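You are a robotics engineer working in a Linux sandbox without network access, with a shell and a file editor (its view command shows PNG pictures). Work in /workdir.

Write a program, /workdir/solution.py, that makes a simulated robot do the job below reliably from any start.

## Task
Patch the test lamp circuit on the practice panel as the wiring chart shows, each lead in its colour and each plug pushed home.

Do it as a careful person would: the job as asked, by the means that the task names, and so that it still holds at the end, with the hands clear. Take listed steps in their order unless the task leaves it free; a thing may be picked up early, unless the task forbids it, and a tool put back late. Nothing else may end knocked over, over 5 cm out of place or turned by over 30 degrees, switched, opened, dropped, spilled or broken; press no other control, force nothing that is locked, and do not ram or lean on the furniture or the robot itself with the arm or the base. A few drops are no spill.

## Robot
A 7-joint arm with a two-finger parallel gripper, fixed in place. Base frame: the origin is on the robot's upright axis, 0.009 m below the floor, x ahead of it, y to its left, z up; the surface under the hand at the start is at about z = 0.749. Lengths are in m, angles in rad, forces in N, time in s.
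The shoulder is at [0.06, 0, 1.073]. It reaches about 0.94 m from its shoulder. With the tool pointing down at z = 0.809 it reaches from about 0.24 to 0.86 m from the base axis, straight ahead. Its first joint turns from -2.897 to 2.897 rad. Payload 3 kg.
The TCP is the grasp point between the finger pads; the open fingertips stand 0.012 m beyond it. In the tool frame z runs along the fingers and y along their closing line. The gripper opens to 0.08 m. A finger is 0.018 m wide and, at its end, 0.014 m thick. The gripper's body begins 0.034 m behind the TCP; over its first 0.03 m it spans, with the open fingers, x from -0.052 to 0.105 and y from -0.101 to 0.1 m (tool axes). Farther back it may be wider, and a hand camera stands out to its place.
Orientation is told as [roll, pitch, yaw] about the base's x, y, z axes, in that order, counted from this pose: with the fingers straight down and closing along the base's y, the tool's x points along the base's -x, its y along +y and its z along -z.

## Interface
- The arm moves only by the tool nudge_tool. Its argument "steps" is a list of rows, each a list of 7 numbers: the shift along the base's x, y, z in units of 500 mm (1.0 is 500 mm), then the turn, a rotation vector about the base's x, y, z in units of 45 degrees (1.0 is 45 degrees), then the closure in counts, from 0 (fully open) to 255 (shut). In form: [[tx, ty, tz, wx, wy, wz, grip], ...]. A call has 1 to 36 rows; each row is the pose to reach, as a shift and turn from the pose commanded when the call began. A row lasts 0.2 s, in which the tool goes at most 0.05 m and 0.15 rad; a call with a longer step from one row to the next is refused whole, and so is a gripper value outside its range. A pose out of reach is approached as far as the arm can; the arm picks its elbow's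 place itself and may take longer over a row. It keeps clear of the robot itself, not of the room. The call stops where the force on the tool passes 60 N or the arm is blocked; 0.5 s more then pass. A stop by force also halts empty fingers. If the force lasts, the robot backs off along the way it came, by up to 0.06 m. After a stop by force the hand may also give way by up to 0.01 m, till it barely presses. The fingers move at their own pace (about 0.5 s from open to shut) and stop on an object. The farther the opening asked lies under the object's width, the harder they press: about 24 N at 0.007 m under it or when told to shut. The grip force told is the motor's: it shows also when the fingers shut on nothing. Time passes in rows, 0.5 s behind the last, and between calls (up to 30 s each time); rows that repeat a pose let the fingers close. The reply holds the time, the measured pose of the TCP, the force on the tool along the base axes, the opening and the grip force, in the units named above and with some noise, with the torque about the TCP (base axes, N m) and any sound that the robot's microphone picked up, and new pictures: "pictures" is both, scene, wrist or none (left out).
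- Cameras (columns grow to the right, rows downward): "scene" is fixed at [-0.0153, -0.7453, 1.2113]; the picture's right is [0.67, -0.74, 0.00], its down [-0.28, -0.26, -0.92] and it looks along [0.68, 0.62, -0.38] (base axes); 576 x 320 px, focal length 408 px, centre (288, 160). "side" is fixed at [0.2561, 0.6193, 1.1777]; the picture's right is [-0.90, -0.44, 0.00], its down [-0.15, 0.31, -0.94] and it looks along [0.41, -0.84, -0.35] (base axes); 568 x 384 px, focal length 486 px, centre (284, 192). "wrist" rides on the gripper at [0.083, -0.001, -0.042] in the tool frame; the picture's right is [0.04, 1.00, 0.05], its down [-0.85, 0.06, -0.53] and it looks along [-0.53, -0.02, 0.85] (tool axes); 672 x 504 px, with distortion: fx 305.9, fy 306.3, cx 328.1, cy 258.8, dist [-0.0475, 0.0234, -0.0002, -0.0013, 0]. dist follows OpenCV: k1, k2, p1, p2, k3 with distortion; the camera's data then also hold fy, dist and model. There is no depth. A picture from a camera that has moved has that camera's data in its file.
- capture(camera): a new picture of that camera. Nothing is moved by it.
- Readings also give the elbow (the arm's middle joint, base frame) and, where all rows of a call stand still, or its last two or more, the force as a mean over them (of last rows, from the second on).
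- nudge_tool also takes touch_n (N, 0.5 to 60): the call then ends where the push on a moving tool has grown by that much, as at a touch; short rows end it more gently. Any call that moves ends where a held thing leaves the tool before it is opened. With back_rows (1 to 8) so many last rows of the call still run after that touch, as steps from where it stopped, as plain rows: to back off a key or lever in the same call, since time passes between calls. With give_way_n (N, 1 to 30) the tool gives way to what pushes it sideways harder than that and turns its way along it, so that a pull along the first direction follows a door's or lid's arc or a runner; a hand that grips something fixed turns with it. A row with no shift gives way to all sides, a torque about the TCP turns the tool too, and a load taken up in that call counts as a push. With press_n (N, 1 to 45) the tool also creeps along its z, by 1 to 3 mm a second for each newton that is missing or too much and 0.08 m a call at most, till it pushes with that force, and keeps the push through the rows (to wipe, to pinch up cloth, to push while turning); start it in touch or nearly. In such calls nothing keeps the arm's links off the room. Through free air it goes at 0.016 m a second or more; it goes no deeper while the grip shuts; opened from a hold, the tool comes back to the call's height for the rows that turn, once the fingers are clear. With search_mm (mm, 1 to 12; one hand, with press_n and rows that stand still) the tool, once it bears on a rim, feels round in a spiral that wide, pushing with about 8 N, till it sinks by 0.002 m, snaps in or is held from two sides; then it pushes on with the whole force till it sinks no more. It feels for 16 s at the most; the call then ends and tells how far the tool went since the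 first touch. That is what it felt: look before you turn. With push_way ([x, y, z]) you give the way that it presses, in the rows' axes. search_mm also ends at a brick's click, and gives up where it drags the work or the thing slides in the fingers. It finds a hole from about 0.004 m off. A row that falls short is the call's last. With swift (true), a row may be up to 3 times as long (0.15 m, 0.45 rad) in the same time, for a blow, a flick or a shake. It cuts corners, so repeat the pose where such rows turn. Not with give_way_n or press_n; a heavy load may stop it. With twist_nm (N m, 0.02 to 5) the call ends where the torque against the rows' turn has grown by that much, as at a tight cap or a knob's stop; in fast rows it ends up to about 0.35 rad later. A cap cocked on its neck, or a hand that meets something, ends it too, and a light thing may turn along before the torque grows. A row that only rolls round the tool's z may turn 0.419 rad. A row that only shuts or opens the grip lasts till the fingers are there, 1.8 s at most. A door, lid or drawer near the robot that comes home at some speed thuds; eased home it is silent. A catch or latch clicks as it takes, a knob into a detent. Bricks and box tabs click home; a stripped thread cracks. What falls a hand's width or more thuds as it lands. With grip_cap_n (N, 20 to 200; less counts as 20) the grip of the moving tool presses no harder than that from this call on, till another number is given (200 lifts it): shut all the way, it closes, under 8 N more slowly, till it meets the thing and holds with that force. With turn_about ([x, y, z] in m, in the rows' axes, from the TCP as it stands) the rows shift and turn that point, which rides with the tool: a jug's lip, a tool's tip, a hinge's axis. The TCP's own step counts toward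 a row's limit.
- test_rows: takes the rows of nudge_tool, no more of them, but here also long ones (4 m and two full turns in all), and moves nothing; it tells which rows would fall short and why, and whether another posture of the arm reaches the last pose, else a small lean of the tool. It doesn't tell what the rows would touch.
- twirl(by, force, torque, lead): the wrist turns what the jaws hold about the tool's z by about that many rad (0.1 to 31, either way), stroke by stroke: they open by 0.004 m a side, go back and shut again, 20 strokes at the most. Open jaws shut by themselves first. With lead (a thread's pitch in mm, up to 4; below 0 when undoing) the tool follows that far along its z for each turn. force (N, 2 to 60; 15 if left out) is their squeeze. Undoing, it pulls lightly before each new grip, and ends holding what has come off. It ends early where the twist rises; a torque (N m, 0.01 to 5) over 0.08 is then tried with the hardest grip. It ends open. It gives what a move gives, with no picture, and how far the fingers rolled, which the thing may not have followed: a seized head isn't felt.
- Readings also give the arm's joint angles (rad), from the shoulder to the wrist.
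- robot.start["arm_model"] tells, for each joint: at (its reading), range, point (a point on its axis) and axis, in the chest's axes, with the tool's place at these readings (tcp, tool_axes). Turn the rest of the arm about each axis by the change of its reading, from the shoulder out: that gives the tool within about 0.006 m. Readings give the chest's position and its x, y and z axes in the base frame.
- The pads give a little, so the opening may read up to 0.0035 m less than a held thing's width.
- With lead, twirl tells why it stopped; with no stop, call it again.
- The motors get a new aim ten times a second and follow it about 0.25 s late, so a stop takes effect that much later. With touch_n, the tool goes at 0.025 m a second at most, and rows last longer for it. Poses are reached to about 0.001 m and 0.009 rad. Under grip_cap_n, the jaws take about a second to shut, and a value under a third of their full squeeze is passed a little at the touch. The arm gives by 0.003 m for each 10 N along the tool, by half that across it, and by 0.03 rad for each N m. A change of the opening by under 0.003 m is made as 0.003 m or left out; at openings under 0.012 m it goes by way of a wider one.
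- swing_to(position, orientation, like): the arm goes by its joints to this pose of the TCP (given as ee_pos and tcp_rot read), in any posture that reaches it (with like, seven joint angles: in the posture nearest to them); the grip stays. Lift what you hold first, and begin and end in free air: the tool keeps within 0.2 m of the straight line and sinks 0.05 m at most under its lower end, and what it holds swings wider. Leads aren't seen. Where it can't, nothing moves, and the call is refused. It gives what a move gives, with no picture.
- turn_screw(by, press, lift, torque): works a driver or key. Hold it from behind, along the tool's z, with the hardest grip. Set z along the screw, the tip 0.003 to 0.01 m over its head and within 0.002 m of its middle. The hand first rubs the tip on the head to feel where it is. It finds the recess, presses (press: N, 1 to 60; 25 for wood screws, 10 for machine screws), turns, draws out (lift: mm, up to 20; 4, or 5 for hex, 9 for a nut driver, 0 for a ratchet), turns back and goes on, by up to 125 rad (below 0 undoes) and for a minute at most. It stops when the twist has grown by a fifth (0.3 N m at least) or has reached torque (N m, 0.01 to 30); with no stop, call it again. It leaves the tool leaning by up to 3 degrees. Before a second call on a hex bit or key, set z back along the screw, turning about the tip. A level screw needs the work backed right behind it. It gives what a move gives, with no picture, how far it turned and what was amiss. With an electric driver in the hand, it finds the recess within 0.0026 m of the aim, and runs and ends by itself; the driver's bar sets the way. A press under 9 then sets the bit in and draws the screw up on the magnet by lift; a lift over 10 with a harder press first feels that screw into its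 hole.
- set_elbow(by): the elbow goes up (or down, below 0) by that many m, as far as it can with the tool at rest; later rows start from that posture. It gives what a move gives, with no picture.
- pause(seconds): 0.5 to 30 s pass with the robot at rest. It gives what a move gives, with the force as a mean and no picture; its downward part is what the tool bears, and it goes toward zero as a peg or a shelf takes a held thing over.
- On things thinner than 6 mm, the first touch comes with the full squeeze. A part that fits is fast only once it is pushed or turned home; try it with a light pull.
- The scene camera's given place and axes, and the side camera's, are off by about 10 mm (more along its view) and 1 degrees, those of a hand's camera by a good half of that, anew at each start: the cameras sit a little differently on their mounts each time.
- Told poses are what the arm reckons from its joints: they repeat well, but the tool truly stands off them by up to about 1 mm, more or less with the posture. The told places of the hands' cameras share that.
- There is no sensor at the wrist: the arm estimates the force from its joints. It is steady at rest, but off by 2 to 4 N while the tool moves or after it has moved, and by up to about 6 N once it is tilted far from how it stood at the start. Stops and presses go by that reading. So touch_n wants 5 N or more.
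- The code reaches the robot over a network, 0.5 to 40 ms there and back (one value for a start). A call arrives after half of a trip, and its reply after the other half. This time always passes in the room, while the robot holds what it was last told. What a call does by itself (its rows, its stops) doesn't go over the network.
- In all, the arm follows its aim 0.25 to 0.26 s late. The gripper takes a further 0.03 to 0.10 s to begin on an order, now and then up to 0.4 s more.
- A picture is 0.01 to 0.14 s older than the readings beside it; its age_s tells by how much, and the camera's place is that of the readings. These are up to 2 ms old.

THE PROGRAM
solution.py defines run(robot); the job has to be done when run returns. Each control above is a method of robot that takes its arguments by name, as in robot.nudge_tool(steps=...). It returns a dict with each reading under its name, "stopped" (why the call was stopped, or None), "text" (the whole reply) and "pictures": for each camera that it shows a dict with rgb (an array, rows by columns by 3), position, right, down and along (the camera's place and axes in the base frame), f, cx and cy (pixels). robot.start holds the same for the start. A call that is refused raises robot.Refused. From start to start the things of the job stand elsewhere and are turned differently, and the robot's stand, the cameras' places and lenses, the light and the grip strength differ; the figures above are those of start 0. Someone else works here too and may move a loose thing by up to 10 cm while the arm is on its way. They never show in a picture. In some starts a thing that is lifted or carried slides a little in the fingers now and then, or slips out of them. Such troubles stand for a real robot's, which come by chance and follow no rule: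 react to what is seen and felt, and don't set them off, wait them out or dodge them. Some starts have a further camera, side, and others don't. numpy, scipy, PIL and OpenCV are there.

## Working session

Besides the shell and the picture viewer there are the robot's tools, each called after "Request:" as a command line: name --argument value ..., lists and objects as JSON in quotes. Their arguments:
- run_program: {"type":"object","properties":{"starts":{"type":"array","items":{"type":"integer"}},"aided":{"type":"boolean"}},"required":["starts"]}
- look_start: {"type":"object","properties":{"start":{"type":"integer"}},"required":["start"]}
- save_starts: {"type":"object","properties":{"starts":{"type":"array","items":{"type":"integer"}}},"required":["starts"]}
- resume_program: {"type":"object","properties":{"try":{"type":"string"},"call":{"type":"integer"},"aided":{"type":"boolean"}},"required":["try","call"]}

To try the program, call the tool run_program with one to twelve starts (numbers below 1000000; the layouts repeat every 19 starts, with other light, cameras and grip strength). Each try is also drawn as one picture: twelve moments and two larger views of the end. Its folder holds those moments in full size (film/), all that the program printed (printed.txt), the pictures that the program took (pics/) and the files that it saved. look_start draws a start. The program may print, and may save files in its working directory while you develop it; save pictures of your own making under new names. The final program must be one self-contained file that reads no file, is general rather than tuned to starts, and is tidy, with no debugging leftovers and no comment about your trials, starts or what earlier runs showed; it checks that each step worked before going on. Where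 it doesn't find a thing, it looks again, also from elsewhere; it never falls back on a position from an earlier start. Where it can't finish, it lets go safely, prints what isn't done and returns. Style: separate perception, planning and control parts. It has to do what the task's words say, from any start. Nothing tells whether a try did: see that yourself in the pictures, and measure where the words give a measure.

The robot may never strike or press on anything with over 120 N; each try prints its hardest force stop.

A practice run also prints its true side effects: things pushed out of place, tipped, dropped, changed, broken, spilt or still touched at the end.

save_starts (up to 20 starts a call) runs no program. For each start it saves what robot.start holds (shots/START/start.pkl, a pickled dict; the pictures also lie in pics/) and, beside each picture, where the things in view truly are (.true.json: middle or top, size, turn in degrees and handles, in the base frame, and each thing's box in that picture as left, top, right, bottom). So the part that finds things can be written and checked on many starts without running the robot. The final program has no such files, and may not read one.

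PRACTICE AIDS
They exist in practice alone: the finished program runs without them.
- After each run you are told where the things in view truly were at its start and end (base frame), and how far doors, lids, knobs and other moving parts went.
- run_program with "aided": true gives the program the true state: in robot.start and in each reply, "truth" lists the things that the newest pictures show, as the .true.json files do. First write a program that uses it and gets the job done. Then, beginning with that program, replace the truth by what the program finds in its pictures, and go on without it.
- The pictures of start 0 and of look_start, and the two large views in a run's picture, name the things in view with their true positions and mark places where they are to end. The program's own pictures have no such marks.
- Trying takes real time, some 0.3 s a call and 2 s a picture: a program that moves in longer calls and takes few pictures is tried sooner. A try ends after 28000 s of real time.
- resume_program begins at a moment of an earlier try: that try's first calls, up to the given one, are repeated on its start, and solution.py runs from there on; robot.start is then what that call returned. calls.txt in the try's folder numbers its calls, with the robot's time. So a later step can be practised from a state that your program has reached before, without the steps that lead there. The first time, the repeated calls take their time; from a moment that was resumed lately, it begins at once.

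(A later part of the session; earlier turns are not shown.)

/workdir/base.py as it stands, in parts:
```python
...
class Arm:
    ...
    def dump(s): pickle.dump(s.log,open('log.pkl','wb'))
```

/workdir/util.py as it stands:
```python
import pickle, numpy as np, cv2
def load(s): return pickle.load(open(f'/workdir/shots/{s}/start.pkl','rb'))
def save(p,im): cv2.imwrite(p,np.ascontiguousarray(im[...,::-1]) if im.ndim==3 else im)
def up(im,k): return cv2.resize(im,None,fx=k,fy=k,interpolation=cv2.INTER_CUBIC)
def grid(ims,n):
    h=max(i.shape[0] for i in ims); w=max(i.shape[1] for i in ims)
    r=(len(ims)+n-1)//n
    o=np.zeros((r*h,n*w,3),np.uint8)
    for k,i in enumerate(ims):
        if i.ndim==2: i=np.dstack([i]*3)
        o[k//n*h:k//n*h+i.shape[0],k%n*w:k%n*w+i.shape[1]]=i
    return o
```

Request:
run_program --starts '[1,2,3,4,5,6,7,8]' --aided true

```text
start 1: the program ran to its end; ended at 94 s after 59 calls; force stops 0; side effects: none; picture: runs/004_start1/film.png
truly, at the start (base frame, m): red patch lead middle [0.601, 0.383, 0.757]; red patch plug middle [0.52, 0.336, 0.772], turned -75.0 degrees; red patch plug middle [0.51, 0.373, 0.772], turned -74.0 degrees; red patch lead middle [0.726, -0.122, 0.757]; red patch plug middle [0.632, -0.119, 0.772], turned -77.0 degrees; red patch plug middle [0.641, -0.155, 0.772], turned -78.0 degrees; yellow patch lead middle [0.618, 0.313, 0.757]; yellow patch plug middle [0.538, 0.263, 0.772], turned -74.0 degrees; yellow patch plug middle [0.529, 0.3, 0.772], turned -74.0 degrees; yellow patch lead middle [0.759, -0.255, 0.757]; yellow patch plug middle [0.668, -0.266, 0.772], turned -74.0 degrees; yellow patch plug middle [0.677, -0.302, 0.772], turned -75.0 degrees; blue patch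 lead middle [0.744, -0.195, 0.757]; blue patch plug middle [0.65, -0.192, 0.772], turned -78.0 degrees; blue patch plug middle [0.659, -0.229, 0.772], turned -78.0 degrees; black patch lead middle [0.587, 0.442, 0.757]
truly, at the end (base frame, m): red patch lead middle [0.601, 0.383, 0.756]; red patch plug middle [0.52, 0.336, 0.772], turned -74.0 degrees; red patch plug middle [0.51, 0.373, 0.772], turned -74.0 degrees; red patch lead middle [0.72, -0.101, 0.756]; red patch plug middle [0.632, -0.118, 0.772], turned -65.0 degrees; red patch plug middle [0.641, -0.155, 0.772], turned -58.0 degrees; yellow patch lead middle [0.623, 0.29, 0.756]; yellow patch plug middle [0.537, 0.263, 0.772], turned -91.0 degrees; yellow patch plug middle [0.529, 0.3, 0.772], turned -93.0 degrees; yellow patch lead middle [0.759, -0.255, 0.757]; yellow patch plug middle [0.668, -0.266, 0.772], turned -74.0 degrees; yellow patch plug middle [0.677, -0.302, 0.772], turned -75.0 degrees; blue patch lead middle [0.735, -0.171, 0.757]; blue patch plug middle [0.649, -0.192, 0.772], turned -57.0 degrees; blue patch plug middle [0.659, -0.229, 0.772], turned -59.0 degrees; black patch lead middle [0.587, 0.423, 0.758]

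start 2: the program ran to its end; ended at 93 s after 59 calls; force stops 0; side effects: none; picture: runs/004_start2/film.png
truly, at the start (base frame, m): red patch lead middle [0.666, 0.244, 0.766]; red patch plug middle [0.575, 0.217, 0.782], turned -88.0 degrees; red patch plug middle [0.575, 0.256, 0.782], turned -88.0 degrees; red patch lead middle [0.669, -0.294, 0.766]; red patch plug middle [0.578, -0.267, 0.782], turned -91.0 degrees; red patch plug middle [0.578, -0.306, 0.782], turned -92.0 degrees; yellow patch lead middle [0.666, 0.152, 0.766]; yellow patch plug middle [0.575, 0.139, 0.782], turned -92.0 degrees; yellow patch plug middle [0.575, 0.178, 0.782], turned -91.0 degrees; yellow patch lead middle [0.67, -0.442, 0.766]; yellow patch plug middle [0.579, -0.423, 0.782], turned -90.0 degrees; yellow patch plug middle [0.579, -0.462, 0.782], turned -90.0 degrees; blue patch lead middle [0.669, -0.356, 0.766]; blue patch plug middle [0.578, -0.345, 0.782], turned -88.0 degrees; blue patch plug middle [0.579, -0.384, 0.782], turned -88.0 degrees; black patch lead middle [0.666, 0.322, 0.766]
truly, at the end (base frame, m): red patch lead middle [0.666, 0.244, 0.766]; red patch plug middle [0.575, 0.217, 0.782], turned -88.0 degrees; red patch plug middle [0.575, 0.256, 0.782], turned -87.0 degrees; red patch lead middle [0.668, -0.27, 0.766]; red patch plug middle [0.577, -0.267, 0.782], turned -73.0 degrees; red patch plug middle [0.579, -0.306, 0.782], turned -73.0 degrees; yellow patch lead middle [0.665, 0.143, 0.766]; yellow patch plug middle [0.575, 0.139, 0.782], turned -108.0 degrees; yellow patch plug middle [0.576, 0.178, 0.782], turned -108.0 degrees; yellow patch lead middle [0.67, -0.442, 0.766]; yellow patch plug middle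 [0.579, -0.423, 0.782], turned -90.0 degrees; yellow patch plug middle [0.579, -0.462, 0.782], turned -90.0 degrees; blue patch lead middle [0.664, -0.337, 0.766]; blue patch plug middle [0.578, -0.345, 0.782], turned -63.0 degrees; blue patch plug middle [0.579, -0.383, 0.782], turned -67.0 degrees; black patch lead middle [0.66, 0.287, 0.768]

start 3: the program ran to its end; ended at 91 s after 59 calls; force stops 0; side effects: none; picture: runs/004_start3/film.png
truly, at the start (base frame, m): red patch lead middle [0.455, 0.546, 0.763]; red patch plug middle [0.384, 0.489, 0.778], turned -61.0 degrees; red patch plug middle [0.364, 0.522, 0.778], turned -60.0 degrees; red patch lead middle [0.722, 0.11, 0.763]; red patch plug middle [0.631, 0.085, 0.778], turned -60.0 degrees; red patch plug middle [0.65, 0.052, 0.778], turned -61.0 degrees; yellow patch lead middle [0.487, 0.494, 0.763]; yellow patch plug middle [0.424, 0.424, 0.778], turned -57.0 degrees; yellow patch plug middle [0.403, 0.457, 0.778], turned -57.0 degrees; yellow patch lead middle [0.794, -0.008, 0.763]; yellow patch plug middle [0.71, -0.046, 0.778], turned -56.0 degrees; yellow patch plug middle [0.73, -0.078, 0.778], turned -57.0 degrees; blue patch lead middle [0.761, 0.045, 0.763]; blue patch plug middle [0.67, 0.02, 0.778], turned -60.0 degrees; blue patch plug middle [0.69, -0.013, 0.778], turned -61.0 degrees; black patch lead middle [0.415, 0.612, 0.763]
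truly, at the end (base frame, m): red patch lead middle [0.455, 0.546, 0.763]; red patch plug middle [0.384, 0.489, 0.778], turned -61.0 degrees; red patch plug middle [0.364, 0.522, 0.778], turned -61.0 degrees; red patch lead middle [0.71, 0.128, 0.763]; red patch plug middle [0.63, 0.086, 0.778], turned -46.0 degrees; red patch plug middle [0.651, 0.052, 0.778], turned -43.0 degrees; yellow patch lead middle [0.498, 0.474, 0.763]; yellow patch plug middle [0.424, 0.424, 0.778], turned -75.0 degrees; yellow patch plug middle [0.404, 0.458, 0.778], turned -75.0 degrees; yellow patch lead middle [0.794, -0.008, 0.763]; yellow patch plug middle [0.71, -0.046, 0.778], turned -56.0 degrees; yellow patch plug middle [0.73, -0.078, 0.778], turned -57.0 degrees; blue patch lead middle [0.744, 0.068, 0.763]; blue patch plug middle [0.669, 0.02, 0.778], turned -38.0 degrees; blue patch plug middle [0.691, -0.013, 0.778], turned -40.0 degrees; black patch lead middle [0.422, 0.593, 0.763]

start 4: the program ran to its end; ended at 94 s after 59 calls; force stops 0; side effects: none; picture: runs/004_start4/film.png
truly, at the start (base frame, m): red patch lead middle [0.688, 0.18, 0.763]; red patch plug middle [0.596, 0.179, 0.779], turned -100.0 degrees; red patch plug middle [0.601, 0.218, 0.779], turned -100.0 degrees; red patch lead middle [0.618, -0.336, 0.763]; red patch plug middle [0.53, -0.305, 0.779], turned -98.0 degrees; red patch plug middle [0.524, -0.343, 0.779], turned -98.0 degrees; yellow patch lead middle [0.677, 0.101, 0.763]; yellow patch plug middle [0.585, 0.101, 0.779], turned -100.0 degrees; yellow patch plug middle [0.591, 0.14, 0.779], turned -99.0 degrees; yellow patch lead middle [0.596, -0.492, 0.763]; yellow patch plug middle [0.508,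 -0.461, 0.779], turned -98.0 degrees; yellow patch plug middle [0.503, -0.5, 0.779], turned -98.0 degrees; blue patch lead middle [0.607, -0.414, 0.763]; blue patch plug middle [0.519, -0.383, 0.779], turned -98.0 degrees; blue patch plug middle [0.514, -0.422, 0.779], turned -98.0 degrees; black patch lead middle [0.7, 0.271, 0.763]
truly, at the end (base frame, m): red patch lead middle [0.688, 0.18, 0.763]; red patch plug middle [0.596, 0.179, 0.779], turned -100.0 degrees; red patch plug middle [0.601, 0.218, 0.779], turned -100.0 degrees; red patch lead middle [0.617, -0.336, 0.763]; red patch plug middle [0.53, -0.304, 0.779], turned -91.0 degrees; red patch plug middle [0.524, -0.344, 0.779], turned -98.0 degrees; yellow patch lead middle [0.677, 0.104, 0.763]; yellow patch plug middle [0.586, 0.101, 0.779], turned -107.0 degrees; yellow patch plug middle [0.591, 0.141, 0.779], turned -97.0 degrees; yellow patch lead middle [0.596, -0.492, 0.763]; yellow patch plug middle [0.508, -0.461, 0.779], turned -98.0 degrees; yellow patch plug middle [0.503, -0.5, 0.779], turned -98.0 degrees; blue patch lead middle [0.607, -0.412, 0.763]; blue patch plug middle [0.519, -0.382, 0.779], turned -89.0 degrees; blue patch plug middle [0.514, -0.422, 0.779], turned -96.0 degrees; black patch lead middle [0.7, 0.266, 0.763]

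start 5: the program ran to its end; ended at 92 s after 59 calls; force stops 0; side effects: none; picture: runs/004_start5/film.png
truly, at the start (base frame, m): red patch lead middle [0.562, 0.414, 0.772]; red patch plug middle [0.481, 0.367, 0.787], turned -74.0 degrees; red patch plug middle [0.471, 0.403, 0.787], turned -74.0 degrees; red patch lead middle [0.686, -0.083, 0.772]; red patch plug middle [0.592, -0.08, 0.787], turned -78.0 degrees; red patch plug middle [0.6, -0.116, 0.787], turned -78.0 degrees; yellow patch lead middle [0.579, 0.343, 0.772]; yellow patch plug middle [0.499, 0.295, 0.787], turned -75.0 degrees; yellow patch plug middle [0.489, 0.331, 0.787], turned -73.0 degrees; yellow patch lead middle [0.718, -0.213, 0.772]; yellow patch plug middle [0.627, -0.224, 0.787], turned -73.0 degrees; yellow patch plug middle [0.637, -0.26, 0.787], turned -74.0 degrees; blue patch lead middle [0.7, -0.141, 0.772]; blue patch plug middle [0.609, -0.152, 0.787], turned -74.0 degrees; blue patch plug middle [0.619, -0.188, 0.787], turned -74.0 degrees; black patch lead middle [0.548, 0.472, 0.772]
truly, at the end (base frame, m): red patch lead middle [0.562, 0.414, 0.772]; red patch plug middle [0.481, 0.367, 0.787], turned -74.0 degrees; red patch plug middle [0.471, 0.403, 0.787], turned -73.0 degrees; red patch lead middle [0.68, -0.063, 0.772]; red patch plug middle [0.591, -0.08, 0.787], turned -64.0 degrees; red patch plug middle [0.601, -0.117, 0.787], turned -62.0 degrees; yellow patch lead middle [0.584, 0.322, 0.772]; yellow patch plug middle [0.499, 0.294, 0.787], turned -89.0 degrees; yellow patch plug middle [0.49, 0.332, 0.787], turned -88.0 degrees; yellow patch lead middle [0.718, -0.213, 0.772]; yellow patch plug middle [0.627,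 -0.224, 0.787], turned -73.0 degrees; yellow patch plug middle [0.637, -0.26, 0.787], turned -74.0 degrees; blue patch lead middle [0.696, -0.133, 0.772]; blue patch plug middle [0.609, -0.152, 0.787], turned -57.0 degrees; blue patch plug middle [0.619, -0.189, 0.787], turned -62.0 degrees; black patch lead middle [0.549, 0.454, 0.774]

start 6: the program ran to its end; ended at 92 s after 59 calls; force stops 0; side effects: none; picture: runs/004_start6/film.png
truly, at the start (base frame, m): red patch lead middle [0.646, 0.188, 0.773]; red patch plug middle [0.555, 0.182, 0.788], turned -95.0 degrees; red patch plug middle [0.558, 0.22, 0.788], turned -95.0 degrees; red patch lead middle [0.617, -0.316, 0.773]; red patch plug middle [0.528, -0.285, 0.788], turned -95.0 degrees; red patch plug middle [0.525, -0.323, 0.788], turned -96.0 degrees; yellow patch lead middle [0.642, 0.113, 0.773]; yellow patch plug middle [0.551, 0.107, 0.788], turned -95.0 degrees; yellow patch plug middle [0.553, 0.144, 0.788], turned -95.0 degrees; yellow patch lead middle [0.609, -0.453, 0.773]; yellow patch plug middle [0.518, -0.436, 0.788], turned -91.0 degrees; yellow patch plug middle [0.516, -0.473, 0.788], turned -92.0 degrees; blue patch lead middle [0.613, -0.377, 0.773]; blue patch plug middle [0.523, -0.36, 0.788], turned -91.0 degrees; blue patch plug middle [0.521, -0.398, 0.788], turned -92.0 degrees; black patch lead middle [0.652, 0.271, 0.773]
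truly, at the end (base frame, m): red patch lead middle [0.646, 0.188, 0.773]; red patch plug middle [0.555, 0.182, 0.788], turned -95.0 degrees; red patch plug middle [0.558, 0.22, 0.788], turned -95.0 degrees; red patch lead middle [0.616, -0.316, 0.773]; red patch plug middle [0.528, -0.285, 0.788], turned -92.0 degrees; red patch plug middle [0.524, -0.323, 0.788], turned -98.0 degrees; yellow patch lead middle [0.641, 0.113, 0.773]; yellow patch plug middle [0.551, 0.107, 0.788], turned -105.0 degrees; yellow patch plug middle [0.552, 0.145, 0.788], turned -95.0 degrees; yellow patch lead middle [0.609, -0.453, 0.773]; yellow patch plug middle [0.518, -0.436, 0.788], turned -91.0 degrees; yellow patch plug middle [0.516, -0.473, 0.788], turned -92.0 degrees; blue patch lead middle [0.612, -0.378, 0.773]; blue patch plug middle [0.523, -0.36, 0.788], turned -84.0 degrees; blue patch plug middle [0.52, -0.399, 0.788], turned -92.0 degrees; black patch lead middle [0.651, 0.268, 0.773]

start 7: the program ran to its end; ended at 92 s after 59 calls; force stops 0; side effects: none; picture: runs/004_start7/film.png
truly, at the start (base frame, m): red patch lead middle [0.604, 0.214, 0.763]; red patch plug middle [0.515, 0.19, 0.779], turned -85.0 degrees; red patch plug middle [0.511, 0.229, 0.779], turned -84.0 degrees; red patch lead middle [0.666, -0.298, 0.763]; red patch plug middle [0.573, -0.296, 0.779], turned -81.0 degrees; red patch plug middle [0.578, -0.335, 0.779], turned -82.0 degrees; yellow patch lead middle [0.613, 0.135, 0.763]; yellow patch plug middle [0.524, 0.112, 0.779], turned -85.0 degrees; yellow patch plug middle [0.52, 0.151, 0.779], turned -85.0 degrees; yellow patch lead middle [0.684, -0.453, 0.763]; yellow patch plug middle [0.592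, -0.452, 0.779], turned -82.0 degrees; yellow patch plug middle [0.597, -0.492, 0.779], turned -81.0 degrees; blue patch lead middle [0.676, -0.39, 0.763]; blue patch plug middle [0.583, -0.374, 0.779], turned -85.0 degrees; blue patch plug middle [0.587, -0.413, 0.779], turned -85.0 degrees; black patch lead middle [0.595, 0.292, 0.763]
truly, at the end (base frame, m): red patch lead middle [0.604, 0.214, 0.763]; red patch plug middle [0.515, 0.19, 0.779], turned -86.0 degrees; red patch plug middle [0.511, 0.229, 0.779], turned -85.0 degrees; red patch lead middle [0.663, -0.289, 0.763]; red patch plug middle [0.573, -0.295, 0.779], turned -65.0 degrees; red patch plug middle [0.579, -0.335, 0.779], turned -67.0 degrees; yellow patch lead middle [0.613, 0.127, 0.763]; yellow patch plug middle [0.524, 0.111, 0.779], turned -102.0 degrees; yellow patch plug middle [0.52, 0.152, 0.779], turned -98.0 degrees; yellow patch lead middle [0.684, -0.453, 0.763]; yellow patch plug middle [0.592, -0.452, 0.779], turned -82.0 degrees; yellow patch plug middle [0.597, -0.492, 0.779], turned -81.0 degrees; blue patch lead middle [0.669, -0.36, 0.763]; blue patch plug middle [0.582, -0.373, 0.779], turned -62.0 degrees; blue patch plug middle [0.588, -0.413, 0.779], turned -61.0 degrees; black patch lead middle [0.592, 0.271, 0.764]

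start 8: the program ran to its end; ended at 93 s after 59 calls; force stops 0; side effects: none; picture: runs/004_start8/film.png
truly, at the start (base frame, m): red patch lead middle [0.655, 0.197, 0.759]; red patch plug middle [0.563, 0.178, 0.774], turned -93.0 degrees; red patch plug middle [0.566, 0.216, 0.774], turned -93.0 degrees; red patch lead middle [0.608, -0.319, 0.759]; red patch plug middle [0.519, -0.291, 0.774], turned -95.0 degrees; red patch plug middle [0.515, -0.329, 0.774], turned -95.0 degrees; yellow patch lead middle [0.648, 0.12, 0.759]; yellow patch plug middle [0.556, 0.103, 0.774], turned -93.0 degrees; yellow patch plug middle [0.559, 0.141, 0.774], turned -93.0 degrees; yellow patch lead middle [0.594, -0.462, 0.759]; yellow patch plug middle [0.505, -0.443, 0.774], turned -93.0 degrees; yellow patch plug middle [0.502, -0.481, 0.774], turned -93.0 degrees; blue patch lead middle [0.601, -0.387, 0.759]; blue patch plug middle [0.512, -0.367, 0.774], turned -93.0 degrees; blue patch plug middle [0.509, -0.405, 0.774], turned -94.0 degrees; black patch lead middle [0.662, 0.272, 0.759]
truly, at the end (base frame, m): red patch lead middle [0.655, 0.196, 0.759]; red patch plug middle [0.563, 0.178, 0.774], turned -93.0 degrees; red patch plug middle [0.566, 0.216, 0.774], turned -93.0 degrees; red patch lead middle [0.608, -0.304, 0.759]; red patch plug middle [0.519, -0.291, 0.774], turned -80.0 degrees; red patch plug middle [0.516, -0.33, 0.774], turned -79.0 degrees; yellow patch lead middle [0.645, 0.099, 0.759]; yellow patch plug middle [0.556, 0.102, 0.774], turned -109.0 degrees; yellow patch plug middle [0.56, 0.141, 0.774], turned -110.0 degrees; yellow patch lead middle [0.594, -0.462, 0.759]; yellow patch plug middle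 [0.505, -0.443, 0.774], turned -93.0 degrees; yellow patch plug middle [0.502, -0.481, 0.774], turned -93.0 degrees; blue patch lead middle [0.598, -0.369, 0.759]; blue patch plug middle [0.511, -0.367, 0.774], turned -69.0 degrees; blue patch plug middle [0.509, -0.405, 0.774], turned -73.0 degrees; black patch lead middle [0.66, 0.252, 0.759]
```

```bash
cd /workdir; ls -l --time-style=full-iso runs/004*/log.pkl; cat > a3.py <<'E'
from util import *
from scipy.spatial.transform import Rotation as Rot
ims=[];ch=[]
for s in range(1,9):
    L=pickle.load(open(f'runs/004_start{s}/log.pkl','rb')); o=[]
    for t,r in L:
        if t in('grip','held'):
            P=[q for q in r['truth'] if 'plug' in q['name'] and np.linalg.norm(np.array(q['centre'])-r['ee_pos'])<.035]
            if P: o.append((t[0],*np.round(Rot.from_euler('xyz',r['tcp_rot']).inv().apply(np.array(P[0]['centre'])-r['ee_pos'])*1000).astype(int).tolist(),P[0]['tilt'],round(r['gripper_width']*1000,1)))
    print(s,r['grip_force'],' '.join(','.join(map(str,x)) for x in o))
    H=[r['pictures']['wrist']['rgb'] for t,r in L if t=='held']
    ims+=[H[k][230:,200:480] for k in (0,3,6,9)]
    ch.append(L[1][1]['pictures']['wrist']['rgb'])
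save('v/a.png',grid(ims,8)); save('v/b.png',up(grid(ch,4),.7))
E
python3 a3.py
```

```text
-rw-r--r-- 1 agent agent 37097755 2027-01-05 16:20:49.163778087 +0000 runs/004_start1/log.pkl
-rw-r--r-- 1 agent agent 37097843 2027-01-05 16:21:06.647778923 +0000 runs/004_start2/log.pkl
-rw-r--r-- 1 agent agent 37097887 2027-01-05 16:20:44.555777867 +0000 runs/004_start3/log.pkl
-rw-r--r-- 1 agent agent 37097665 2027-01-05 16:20:51.367778192 +0000 runs/004_start4/log.pkl
-rw-r--r-- 1 agent agent 37097753 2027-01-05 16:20:49.391778098 +0000 runs/004_start5/log.pkl
-rw-r--r-- 1 agent agent 37098030 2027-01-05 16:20:32.955777312 +0000 runs/004_start6/log.pkl
-rw-r--r-- 1 agent agent 37097954 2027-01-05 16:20:59.403778576 +0000 runs/004_start7/log.pkl
-rw-r--r-- 1 agent agent 37097872 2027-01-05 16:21:00.011778606 +0000 runs/004_start8/log.pkl
1 0.1 g,0,0,-19,1,10.9 h,-1,0,-19,1,10.9 h,-1,0,-20,1,10.9 h,-1,1,-19,1,10.9 g,0,1,-19,0,10.9 h,0,1,-19,0,10.9 h,0,1,-19,0,10.9 h,-1,0,-19,0,10.9 g,1,1,-18,0,10.9 h,0,1,-18,0,10.9 h,0,1,-19,0,10.9 h,0,1,-19,0,10.9
2 0.0 g,0,0,-19,0,11.6 h,0,0,-19,0,11.6 h,0,-1,-20,0,11.6 h,0,-1,-20,0,11.6 g,-1,0,-19,0,11.6 h,0,0,-19,1,11.6 h,0,0,-20,0,11.6 h,-1,0,-20,0,11.6 g,0,0,-19,0,11.6 h,0,0,-19,1,11.6 h,1,0,-19,0,11.6 h,0,0,-20,0,11.6
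3 0.0 g,0,0,-19,0,10.7 h,0,1,-18,0,10.7 h,0,0,-18,0,10.7 h,0,1,-18,0,10.7 g,0,0,-19,1,10.9 h,0,1,-19,0,10.9 h,0,0,-19,1,10.8 h,1,1,-18,0,10.8 g,0,1,-19,0,10.7 h,0,1,-18,0,10.7 h,0,0,-18,0,10.7 h,0,1,-19,0,10.7
4 0.0 g,-1,0,-19,0,12.0 h,-1,0,-20,1,12.0 h,-1,0,-19,1,12.0 h,-1,0,-19,1,12.0 g,0,0,-20,1,12.0 h,1,0,-20,1,12.0 h,0,0,-21,1,12.0 h,0,0,-20,1,12.0 g,0,-1,-19,0,12.0 h,0,-1,-19,0,12.0 h,0,0,-20,0,12.0 h,0,0,-20,0,12.0
5 0.1 h,-1,0,-19,0,11.3 g,-1,0,-18,0,10.9 h,0,0,-18,0,10.9 h,-1,0,-19,1,10.9 h,0,0,-18,1,10.9 g,-1,0,-19,1,11.0 h,-1,0,-19,1,11.0 h,-1,-1,-19,0,11.0 h,-1,0,-19,0,11.0 g,0,0,-18,0,10.8 h,-1,-1,-18,0,10.8 h,0,0,-18,0,10.8 h,0,0,-19,0,10.8
6 0.0 g,0,0,-19,1,10.5 h,0,1,-19,1,10.5 h,0,1,-19,1,10.5 h,-1,1,-19,2,10.9 g,0,0,-19,0,10.5 h,0,0,-19,0,10.5 h,0,0,-20,0,10.5 h,0,1,-20,0,10.5 g,1,0,-19,0,10.5 h,0,1,-19,0,10.5 h,-1,0,-18,0,10.5 h,-1,0,-19,1,10.9
7 0.1 g,1,0,-19,0,11.2 h,0,0,-18,0,11.2 h,0,0,-19,0,11.2 h,0,0,-19,0,11.2 g,1,0,-20,0,11.2 h,1,0,-19,0,11.2 h,1,0,-19,1,11.8 h,1,0,-20,1,11.8 g,0,0,-19,0,11.2 h,1,0,-19,0,11.2 h,0,0,-19,0,11.2 h,0,0,-19,0,11.2
8 0.1 g,1,-1,-19,0,10.8 h,0,0,-19,0,10.8 h,0,-1,-19,0,10.8 h,0,-1,-19,0,10.8 g,0,-1,-19,0,10.8 h,0,-1,-20,0,10.8 h,0,-1,-19,0,10.8 h,0,-1,-20,0,10.8 g,0,-1,-19,1,11.0 h,0,-1,-19,1,11.0 h,0,-1,-18,1,11.0 h,0,0,-19,0,11.0
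```

View /workdir/v/a.png

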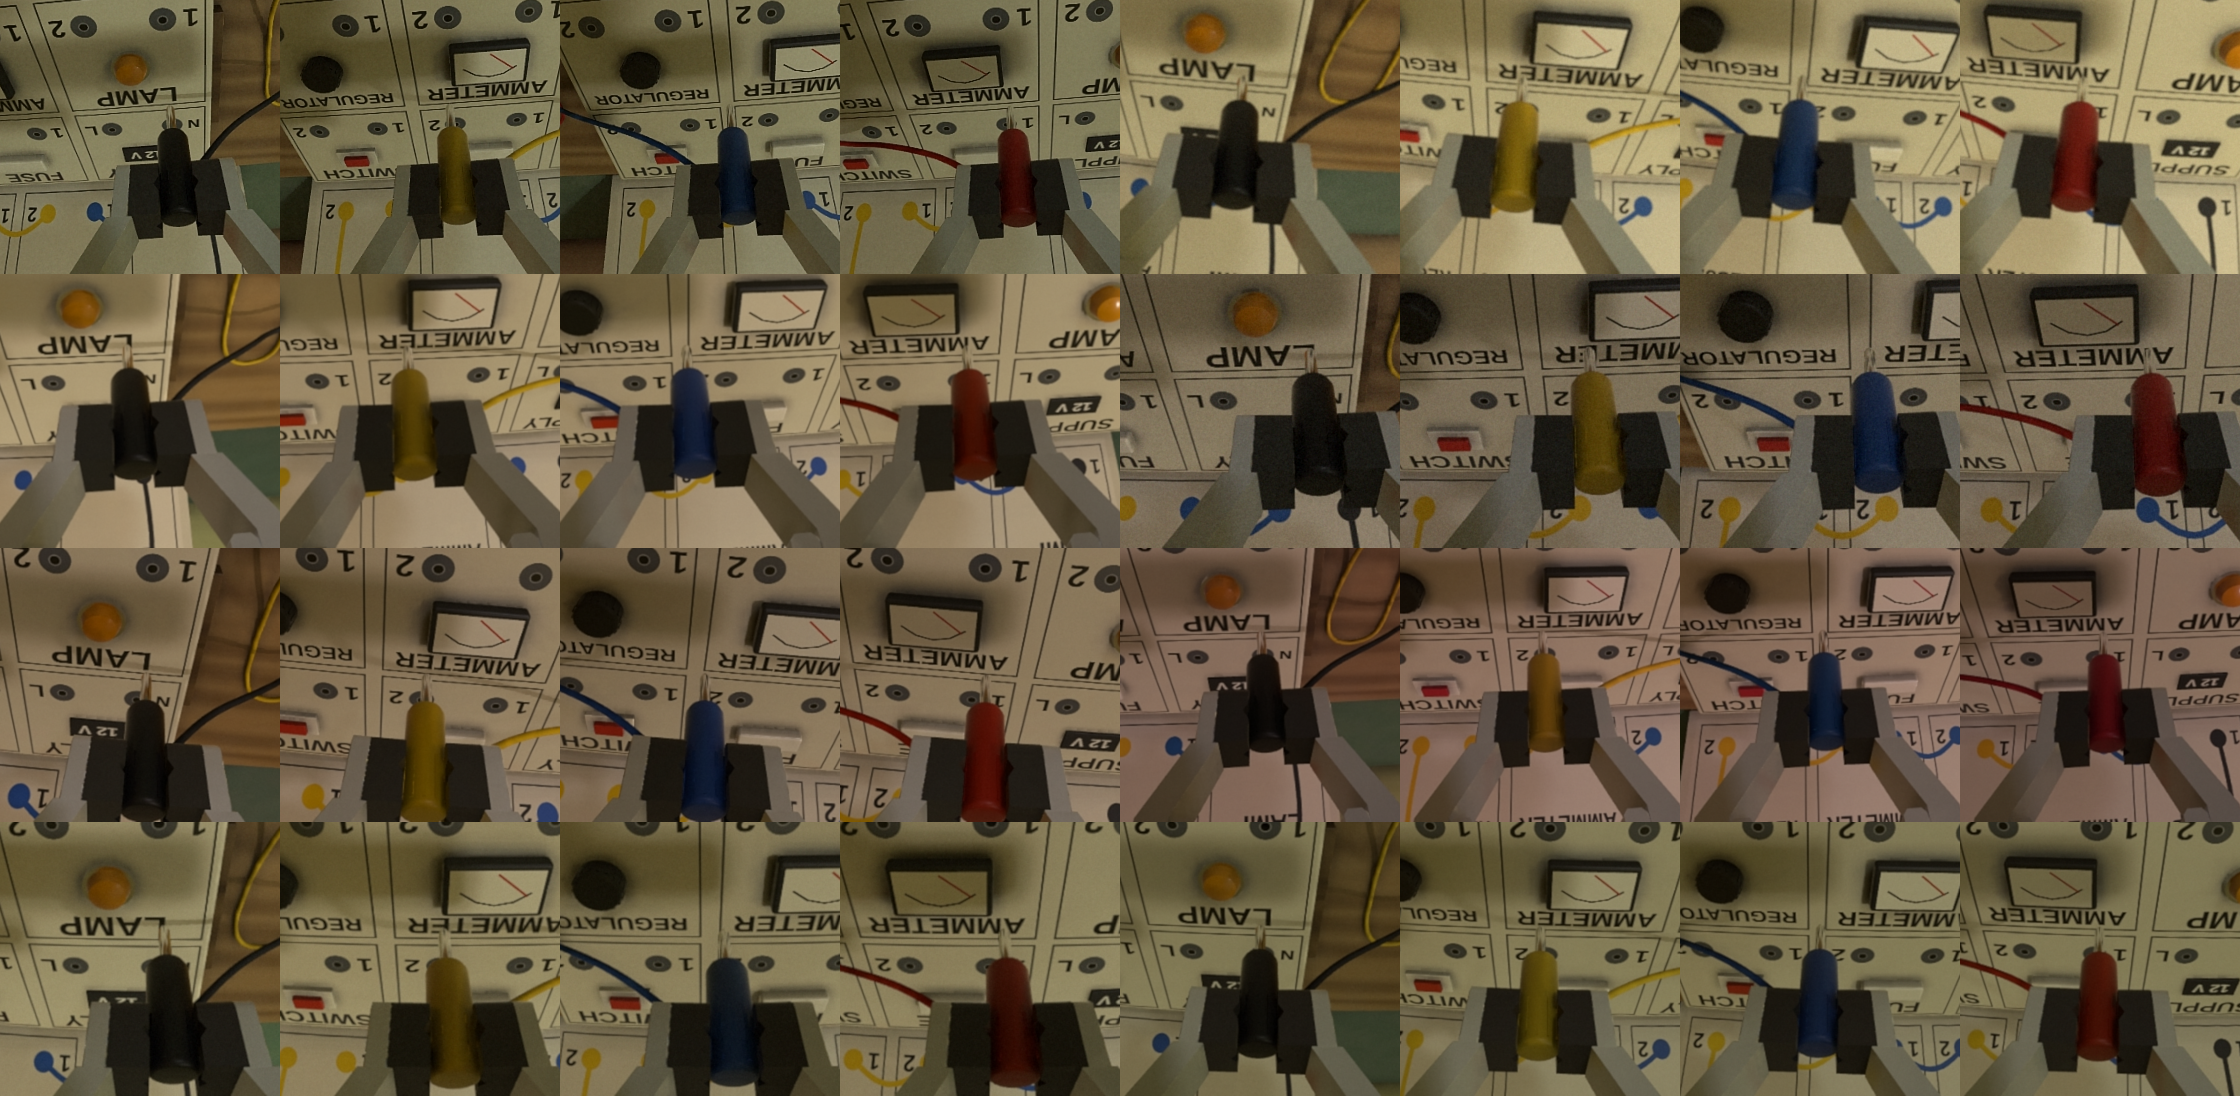

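View /workdir/v/b.png

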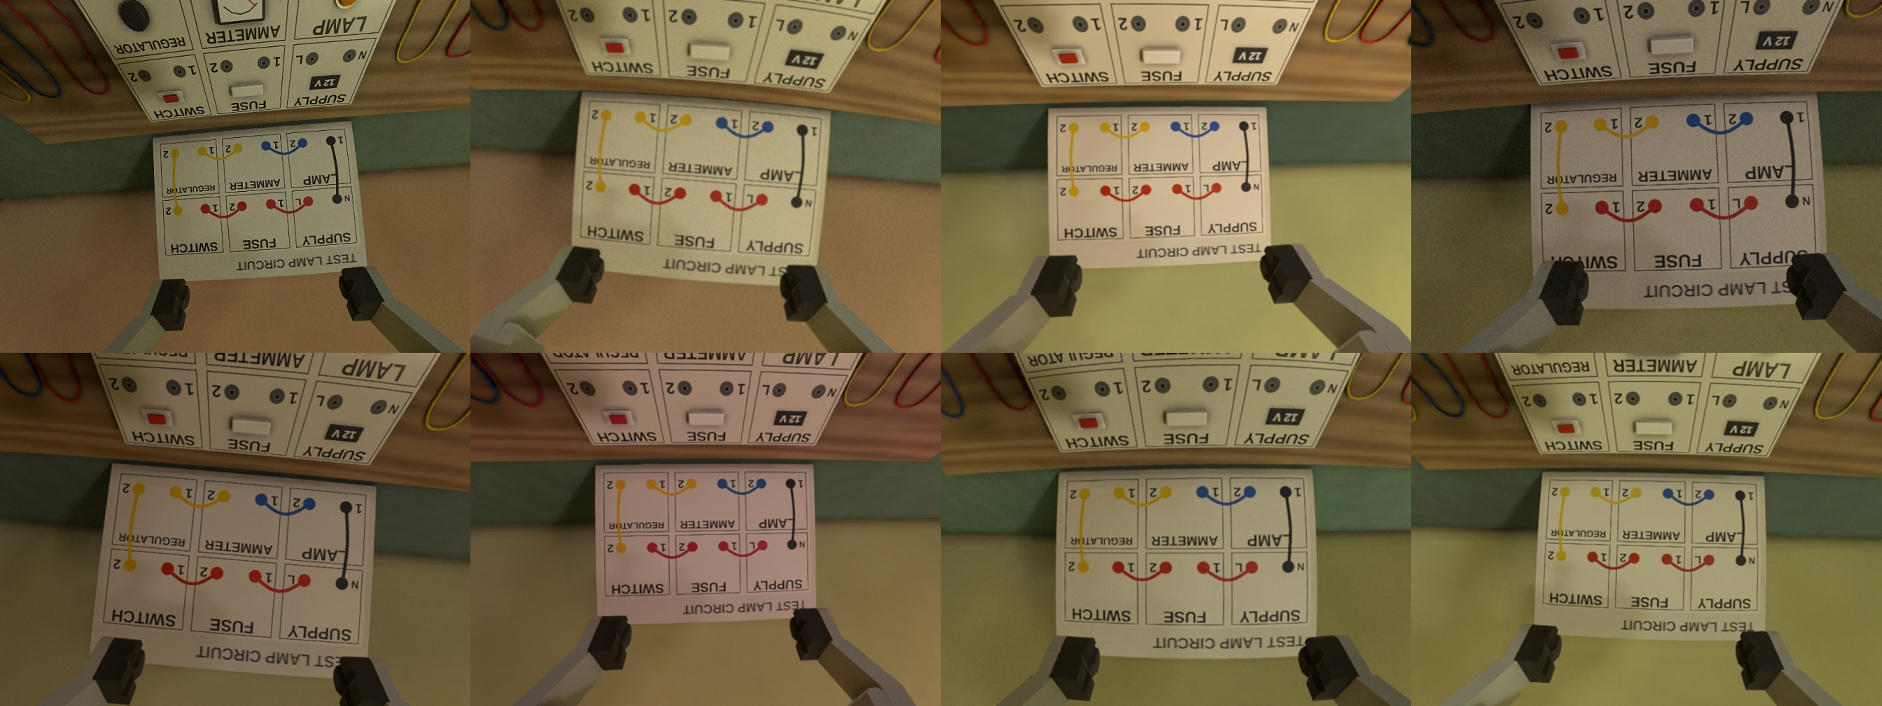

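```bash
cd /workdir; mkdir -p parts; cat > parts/p0_head.py <<'E'
"""Patch the test lamp circuit on the practice panel as the wiring chart shows.

Perception finds the panel, the chart's links and the plugs in the hand camera's pictures.
Planning gives each link a lead and finds ways that keep the cords slack and off free sockets.
Control carries the plugs over one at a time, pushes them home and checks each step.
"""
import itertools
from dataclasses import dataclass, field

import cv2
import numpy as np
from scipy.optimize import least_squares
from scipy.spatial import cKDTree
from scipy.spatial.transform import Rotation

# Shapes of the kit in metres, at nominal size; its true size and place are measured.
# Panel frame: origin amid the sockets on the top face, x toward the chart, y left, z up.
SOCKETS = np.array([[x, y, 0.0] for x in (-0.049, 0.049)
                    for y in (0.134, 0.086, 0.024, -0.024, -0.086, -0.134)])
SOCKET_NAMES = ("LAMP 1", "LAMP 2", "AMMETER 1", "AMMETER 2", "REGULATOR 1", "REGULATOR 2",
                "SUPPLY N", "SUPPLY L", "FUSE 1", "FUSE 2", "SWITCH 1", "SWITCH 2")
RACK_HOLES = np.array([[[-0.087, side * (0.208 + 0.04 * k), -0.022] for k in range(6)]
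                       for side in (1, -1)])
RING_RADIUS = 0.008
PLUG_RADIUS = 0.0065
PLUG_LENGTH = 0.032
PIN_LENGTH = 0.016
CHART_LEAN = 0.5
CHART_SEARCH_CENTRE = np.array([0.22, 0.0, 0.05])
PANEL_SEARCH_CENTRE = np.array([0.6, 0.0, 0.8])

UP = np.array([0.0, 0.0, 1.0])


class Trouble(Exception):
    """A step did not work out."""


def unit(vector):
    return np.asarray(vector) / np.maximum(np.linalg.norm(vector, axis=-1, keepdims=True), 1e-12)


def turn(yaw, pitch=0.0):
    return Rotation.from_euler("xyz", [0.0, pitch, yaw])

E
cat > parts/p1_panel.py <<'E'

# --------------------------------------------------------------------------------------------
# Perception
# --------------------------------------------------------------------------------------------

class View:
    """A picture with its camera model; mount is a shift and turn that correct the told pose."""

    def __init__(self, picture, mount=(0.0,) * 6):
        told = np.array([picture["right"], picture["down"], picture["along"]]).T
        told = Rotation.from_matrix(told).as_matrix()
        self.origin = np.array(picture["position"]) + told @ mount[:3]
        self.axes = told @ Rotation.from_rotvec(mount[3:]).as_matrix()
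        self.focal = np.array([picture["f"], picture.get("fy", picture["f"])])
        self.centre = np.array([picture["cx"], picture["cy"]])
        self.dist = np.array(picture.get("dist", np.zeros(5)), float)
        self.rgb = picture["rgb"]

    def project(self, points):
        local = (np.asarray(points) - self.origin) @ self.axes
        depth = np.maximum(local[..., 2], 1e-3)
        x, y = local[..., 0] / depth, local[..., 1] / depth
        r2 = np.minimum(x * x + y * y, 3.0)
        k1, k2, p1, p2, k3 = self.dist
        gain = 1 + r2 * (k1 + r2 * (k2 + r2 * k3))
        bent = np.stack([x * gain + 2 * p1 * x * y + p2 * (r2 + 2 * x * x),
                         y * gain + 2 * p2 * x * y + p1 * (r2 + 2 * y * y)], -1)
        return bent * self.focal + self.centre

    def pixels(self, uv):
        """Colours at picture places; NaN outside the picture."""
        grid = np.asarray(uv, np.float32).reshape(-1, np.shape(uv)[-2], 2).clip(-9, 9999)
        colours = cv2.remap(self.rgb.astype(np.float32), grid[..., 0], grid[..., 1],
                            cv2.INTER_LINEAR, borderValue=(np.nan,) * 3)
        return colours.reshape(np.shape(uv)[:-1] + (3,))

    def colours(self, points):
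        return self.pixels(self.project(points))


@dataclass
class Frame:
    """Place, turn and size of a part of the kit."""
    origin: np.ndarray
    yaw: float
    scale: float = 1.0

    def world(self, local):
        return self.origin + self.scale * np.asarray(local) @ turn(self.yaw).as_matrix().T

    def local(self, world):
        return (np.asarray(world) - self.origin) @ turn(self.yaw).as_matrix() / self.scale


def level_circle(count):
    angles = np.linspace(0, 2 * np.pi, count, endpoint=False)
    return np.stack([np.cos(angles), np.sin(angles), np.zeros(count)], -1)


def dark_spots(view, origin, axes, reach, pitch=0.0015, most=70):
    """Socket-sized dark spots on a plane, as complex numbers along the plane's two axes."""
    a, b = np.meshgrid(*(np.arange(-r, r, pitch) for r in reach), indexing="ij")
    flat = view.colours(origin + np.stack([a, b], -1) @ axes).min(-1)
    shade = cv2.GaussianBlur(np.log(np.nan_to_num(flat) + 20), (0, 0), 1.0)

    def around(radius):
        shifts = np.round(level_circle(12)[:, :2] * radius / pitch).astype(int)
        return np.sort([np.roll(shade, shift, (0, 1)) for shift in shifts], axis=0)

    contrast = around(1.5 * RING_RADIUS)[3] - around(0.55 * RING_RADIUS)[-2]
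    contrast = cv2.GaussianBlur(np.where(np.isnan(flat), 0, contrast.clip(0)), (0, 0), 2.0)
    peaks = (contrast == cv2.dilate(contrast, np.ones((11, 11)))) & (contrast > 0.04)
    return (a + 1j * b)[peaks][np.argsort(-contrast[peaks])[:most]]


def match_layout(spots, sizes, tolerance):
    """Lay the socket pattern over the spots; gives each socket's spot, NaN where there is none."""
    layout = SOCKETS[:, 0] + 1j * SOCKETS[:, 1]
    best, best_score = np.full(len(layout), np.nan, complex), 0.0
    if len(spots) < 4:
        return best
    tree = cKDTree(np.c_[spots.real, spots.imag])
    for i, j in itertools.combinations(range(len(layout)), 2):
        factor = (spots[None] - spots[:, None]) / (layout[j] - layout[i])
        fits = (abs(factor) > sizes[0]) & (abs(factor) < sizes[1]) & (factor.real > 0)
        if abs(layout[j] - layout[i]) < 0.15 or not fits.any():
            continue
        laid = spots[np.nonzero(fits)[0], None] + factor[fits][:, None] * (layout - layout[i])
        miss, nearest = tree.query(np.stack([laid.real, laid.imag], -1))
        score = (1 - (miss / tolerance) ** 2).clip(0).sum(1)
        k = score.argmax()
        if score[k] > best_score:
            best, best_score = np.where(miss[k] < tolerance, spots[nearest[k]], np.nan), score[k]
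    return best


def find_panel(view):
    """Rough frame of the panel from one picture, or None."""
    spots = dark_spots(view, PANEL_SEARCH_CENTRE, np.eye(3)[:2], (0.4, 0.75))
    found = match_layout(spots, (0.8, 1.2), 0.006)
    seen = ~np.isnan(found)
    if seen.sum() < 10:
        return None
    factor, shift = np.polyfit(SOCKETS[seen, 0] + 1j * SOCKETS[seen, 1], found[seen], 1)
    on_plane = PANEL_SEARCH_CENTRE + [shift.real, shift.imag, 0.0]
    return Frame(view.origin + (on_plane - view.origin) / abs(factor), np.angle(factor))


def fit_ring(view, guess, scale, reach=0.005):
    """Middle of the socket ring near the guess, or None if it is not plainly seen."""
    spokes, centre, radius = level_circle(48), np.array(guess), RING_RADIUS * scale
    for span in (reach, 0.002, 0.0015):
        radii = RING_RADIUS * scale + np.linspace(-span, span, 41)
        shade = view.colours(centre + spokes[:, None] * radii[:, None]).mean(-1)
        if np.isnan(shade).any():
            return None
        rise = cv2.GaussianBlur(np.gradient(shade, axis=1), (0, 1), 0.008 / span)
        edge = (centre + spokes * radii[rise.argmax(1), None])[:, :2]
        fit = least_squares(lambda x: np.linalg.norm(edge - x[:2], axis=1) - x[2],
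                            [*centre[:2], radius], loss="cauchy", f_scale=0.0003)
        centre[:2], radius = fit.x[:2], fit.x[2]
    round_enough = np.mean(abs(fit.fun) < 0.0005) > 0.8
    return centre if round_enough and abs(radius - RING_RADIUS * scale) < 0.0008 else None


def calibrate(pictures):
    """Fit the hand camera's mount and the panel's frame to the rings in several pictures."""
    sightings = []
    for picture in pictures:
        view = View(picture)
        rough = find_panel(view)
        if rough is None:
            continue
        rings = {k: fit_ring(view, guess, 1.0) for k, guess in enumerate(rough.world(SOCKETS))}
        seen = [k for k in rings if rings[k] is not None]
        if len(seen) >= 6:
            sightings.append((picture, seen, view.project([rings[k] for k in seen]), rough))
    if len(sightings) < 4:
        return None

    def misfit(x):
        sockets = Frame(x[6:9], x[9], x[10]).world(SOCKETS)
        errors = [(View(picture, x[:6]).project(sockets[seen]) - uv).ravel()
                  for picture, seen, uv, _ in sightings]
        return np.concatenate(errors + [x[:3] / 0.02, x[3:6] / 0.04])

    rough = sightings[0][3]
    fit = least_squares(misfit, np.r_[np.zeros(6), rough.origin, rough.yaw, 1.0],
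                        loss="soft_l1", f_scale=0.5, x_scale="jac")
    if np.median(abs(fit.fun)) > 0.5:
        return None
    return fit.x[:6], Frame(fit.x[6:9], fit.x[9], fit.x[10])


def paper_white(view, centres, axes):
    """Colour of the white face round each of the given spots."""
    around = view.colours(centres[:, None] + 2.0 * RING_RADIUS * level_circle(24)[:, :2] @ axes)
    return np.percentile(np.nan_to_num(around), 75, axis=1)


def colour_name(balanced):
    """Name of a colour that is given as a share of white."""
    hue, saturation, value = cv2.cvtColor(np.float32([[balanced]]), cv2.COLOR_RGB2HSV)[0, 0]
    if saturation * value < 0.1 or saturation < 0.35:
        return "black" if value < 0.6 else "white"
    hues = {"red": 0, "yellow": 48, "green": 130, "blue": 220}
    return min(hues, key=lambda name: abs((hue - hues[name] + 180) % 360 - 180))


def line_cover(view, a, b, normal, ink, white):
    """How fully the best arc from a to b lies on ink of the given colour."""
    t = np.linspace(0, 1, 40)[:, None]
    bulges = np.linspace(-0.5, 0.5, 81)[:, None, None]
    arcs = view.colours(a + t * (b - a) + 4 * t * (1 - t) * bulges * np.cross(normal, b - a))
    inked = np.linalg.norm(arcs - ink, axis=-1) < 0.55 * np.linalg.norm(white - ink)
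    return inked.mean(1).max()


def read_chart(view, panel):
    """The chart's links as (colour, socket, socket), or None if they are not all plain."""
    axes = turn(panel.yaw).apply([[np.sin(CHART_LEAN), 0, np.cos(CHART_LEAN)], [0, 1, 0]])
    origin = panel.world(CHART_SEARCH_CENTRE)
    found = match_layout(dark_spots(view, origin, axes, (0.2, 0.35)), (0.65, 1.5), 0.016)
    if np.isnan(found).any():
        return None
    dots = origin + np.c_[found.real, found.imag] @ axes
    inks = view.colours(dots[:, None] + 0.003 * level_circle(8)[:, :2] @ axes).mean(1)
    whites = paper_white(view, dots, axes)
    names = [colour_name(shade) for shade in inks / whites]
    covers = [(line_cover(view, dots[i], dots[j], np.cross(*axes), inks[i], whites[i]), i, j)
              for i, j in itertools.combinations(range(len(dots)), 2) if names[i] == names[j]]
    links, free = [], set(range(len(dots)))
    for cover, i, j in sorted(covers, reverse=True):
        if cover > 0.85 and {i, j} <= free:
            links.append((names[i], i, j))
            free -= {i, j}
    return None if free else links

E
cat parts/p0_head.py parts/p1_panel.py > src.py
cat > t1.py <<'E'
from util import *; from src import *; import time
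np.set_printoptions(precision=4,suppress=True,linewidth=200)
for s in range(19):
    t=time.time(); f=find_panel(View(load(s)['pictures']['wrist'])); print(s,f,round(time.time()-t,1))
for s in range(1,9):
    L=pickle.load(open(f'runs/004_start{s}/log.pkl','rb'))
    pics=[r['pictures']['wrist'] for t,r in L if t in('cal','start')]
    print(s,[find_panel(View(p)) is not None for p in pics])
    c=calibrate(pics)
    if c is None: continue
    m,F=c; print(m,F)
    print(read_chart(View(L[1][1]['pictures']['wrist'],m),F))
    P=F.local([q['centre'] for q in L[0][1]['truth'] if 'plug' in q['name']]); H=RACK_HOLES.reshape(-1,3)
    d=P-H[np.linalg.norm(P[:,None]-H,axis=2).argmin(1)]; print(d[P[:,1]>0].mean(0),d[P[:,1]<0].mean(0))
    pickle.dump((m,F.origin,F.yaw,F.scale),open(f'v/cal{s}.pkl','wb'))
E
python3 t1.py
```

```text
0 Frame(origin=array([ 0.6434, -0.1771,  0.793 ]), yaw=np.float64(-0.15306906850209542), scale=1.0) 0.3
1 Frame(origin=array([0.6878, 0.1049, 0.7754]), yaw=np.float64(0.2347750577933076), scale=1.0) 0.2
2 None 0.2
3 Frame(origin=array([0.6115, 0.3028, 0.7813]), yaw=np.float64(0.5608341793867468), scale=1.0) 0.2
4 None 0.2
5 Frame(origin=array([0.6459, 0.1247, 0.7784]), yaw=np.float64(0.2444777268255473), scale=1.0) 0.2
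6 Frame(origin=array([ 0.6458, -0.0897,  0.7777]), yaw=np.float64(-0.05537154474790881), scale=1.0) 0.1
7 Frame(origin=array([ 0.63  , -0.0834,  0.7969]), yaw=np.float64(0.11708666695671138), scale=1.0) 0.1
8 Frame(origin=array([ 0.6444, -0.1024,  0.7677]), yaw=np.float64(-0.09037378561523977), scale=1.0) 0.2
9 Frame(origin=array([ 0.6631, -0.0521,  0.7841]), yaw=np.float64(0.16348558485376682), scale=1.0) 0.1
10 Frame(origin=array([ 0.6587, -0.0939,  0.7982]), yaw=np.float64(0.03392908728694395), scale=1.0) 0.2
11 Frame(origin=array([0.6626, 0.0469, 0.7954]), yaw=np.float64(0.12518874646650544), scale=1.0) 0.2
12 None 0.2
13 Frame(origin=array([ 0.6551, -0.0766,  0.7822]), yaw=np.float64(0.051327389547396914), scale=1.0) 0.2
14 Frame(origin=array([ 0.6325, -0.1532,  0.7743]), yaw=np.float64(-0.2458175691391679), scale=1.0) 0.2
15 Frame(origin=array([ 0.608 , -0.0337,  0.7986]), yaw=np.float64(0.10249191953608011), scale=1.0) 0.2
16 Frame(origin=array([ 0.6018, -0.179 ,  0.796 ]), yaw=np.float64(-0.1494240600193699), scale=1.0) 0.1
17 Frame(origin=array([ 0.6346, -0.1999,  0.7671]), yaw=np.float64(-0.21377042094084112), scale=1.0) 0.2
18 None 0.2
1 [True, True, True, True, True]
[ 0.0003 -0.0037  0.0015  0.0017  0.0004 -0.0048] Frame(origin=array([0.666 , 0.091 , 0.7866]), yaw=np.float64(0.24029635914694844), scale=np.float64(0.9459628431497354))
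[('red', 9, 10), ('red', 7, 8), ('yellow', 5, 11), ('yellow', 3, 4), ('blue', 1, 2), ('black', 0, 6)]
[-0.0014  0.0008  0.0066] [-0.0007  0.0014  0.0066]
2 [False, True, False, True, False]
3 [True, True, False, True, False]
4 [False, True, False, False, False]
5 [True, True, False, True, True]
[-0.0066 -0.0036 -0.0019  0.0088  0.0063 -0.001 ] Frame(origin=array([0.6241, 0.1275, 0.8014]), yaw=np.float64(0.24480404599623684), scale=np.float64(0.9298383783467935))
[('red', 9, 10), ('red', 7, 8), ('yellow', 5, 11), ('yellow', 3, 4), ('blue', 1, 2), ('black', 0, 6)]
[-0.0004 -0.0006  0.0065] [-0.0011  0.0002  0.0065]
6 [True, True, True, True, True]
[ 0.0032 -0.0051  0.0003 -0.0108  0.0061  0.0058] Frame(origin=array([ 0.621 , -0.0949,  0.8017]), yaw=np.float64(-0.06260867788541269), scale=np.float64(0.9410322874738242))
[('red', 9, 10), ('red', 7, 8), ('yellow', 5, 11), ('yellow', 3, 4), ('blue', 1, 2), ('black', 0, 6)]
[-0.001   0.0014  0.0074] [ 0.0007 -0.0001  0.0074]
7 [True, True, False, True, False]
8 [True, True, True, True, True]
[-0.0002 -0.0018 -0.001  -0.0014  0.0141 -0.0017] Frame(origin=array([ 0.6205, -0.1012,  0.7876]), yaw=np.float64(-0.09107746543609334), scale=np.float64(0.9506403968577735))
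[('red', 9, 10), ('red', 7, 8), ('yellow', 5, 11), ('yellow', 3, 4), ('blue', 1, 2), ('black', 0, 6)]
[-0.0003 -0.0006  0.0077] [-0.0012 -0.0008  0.0077]
```

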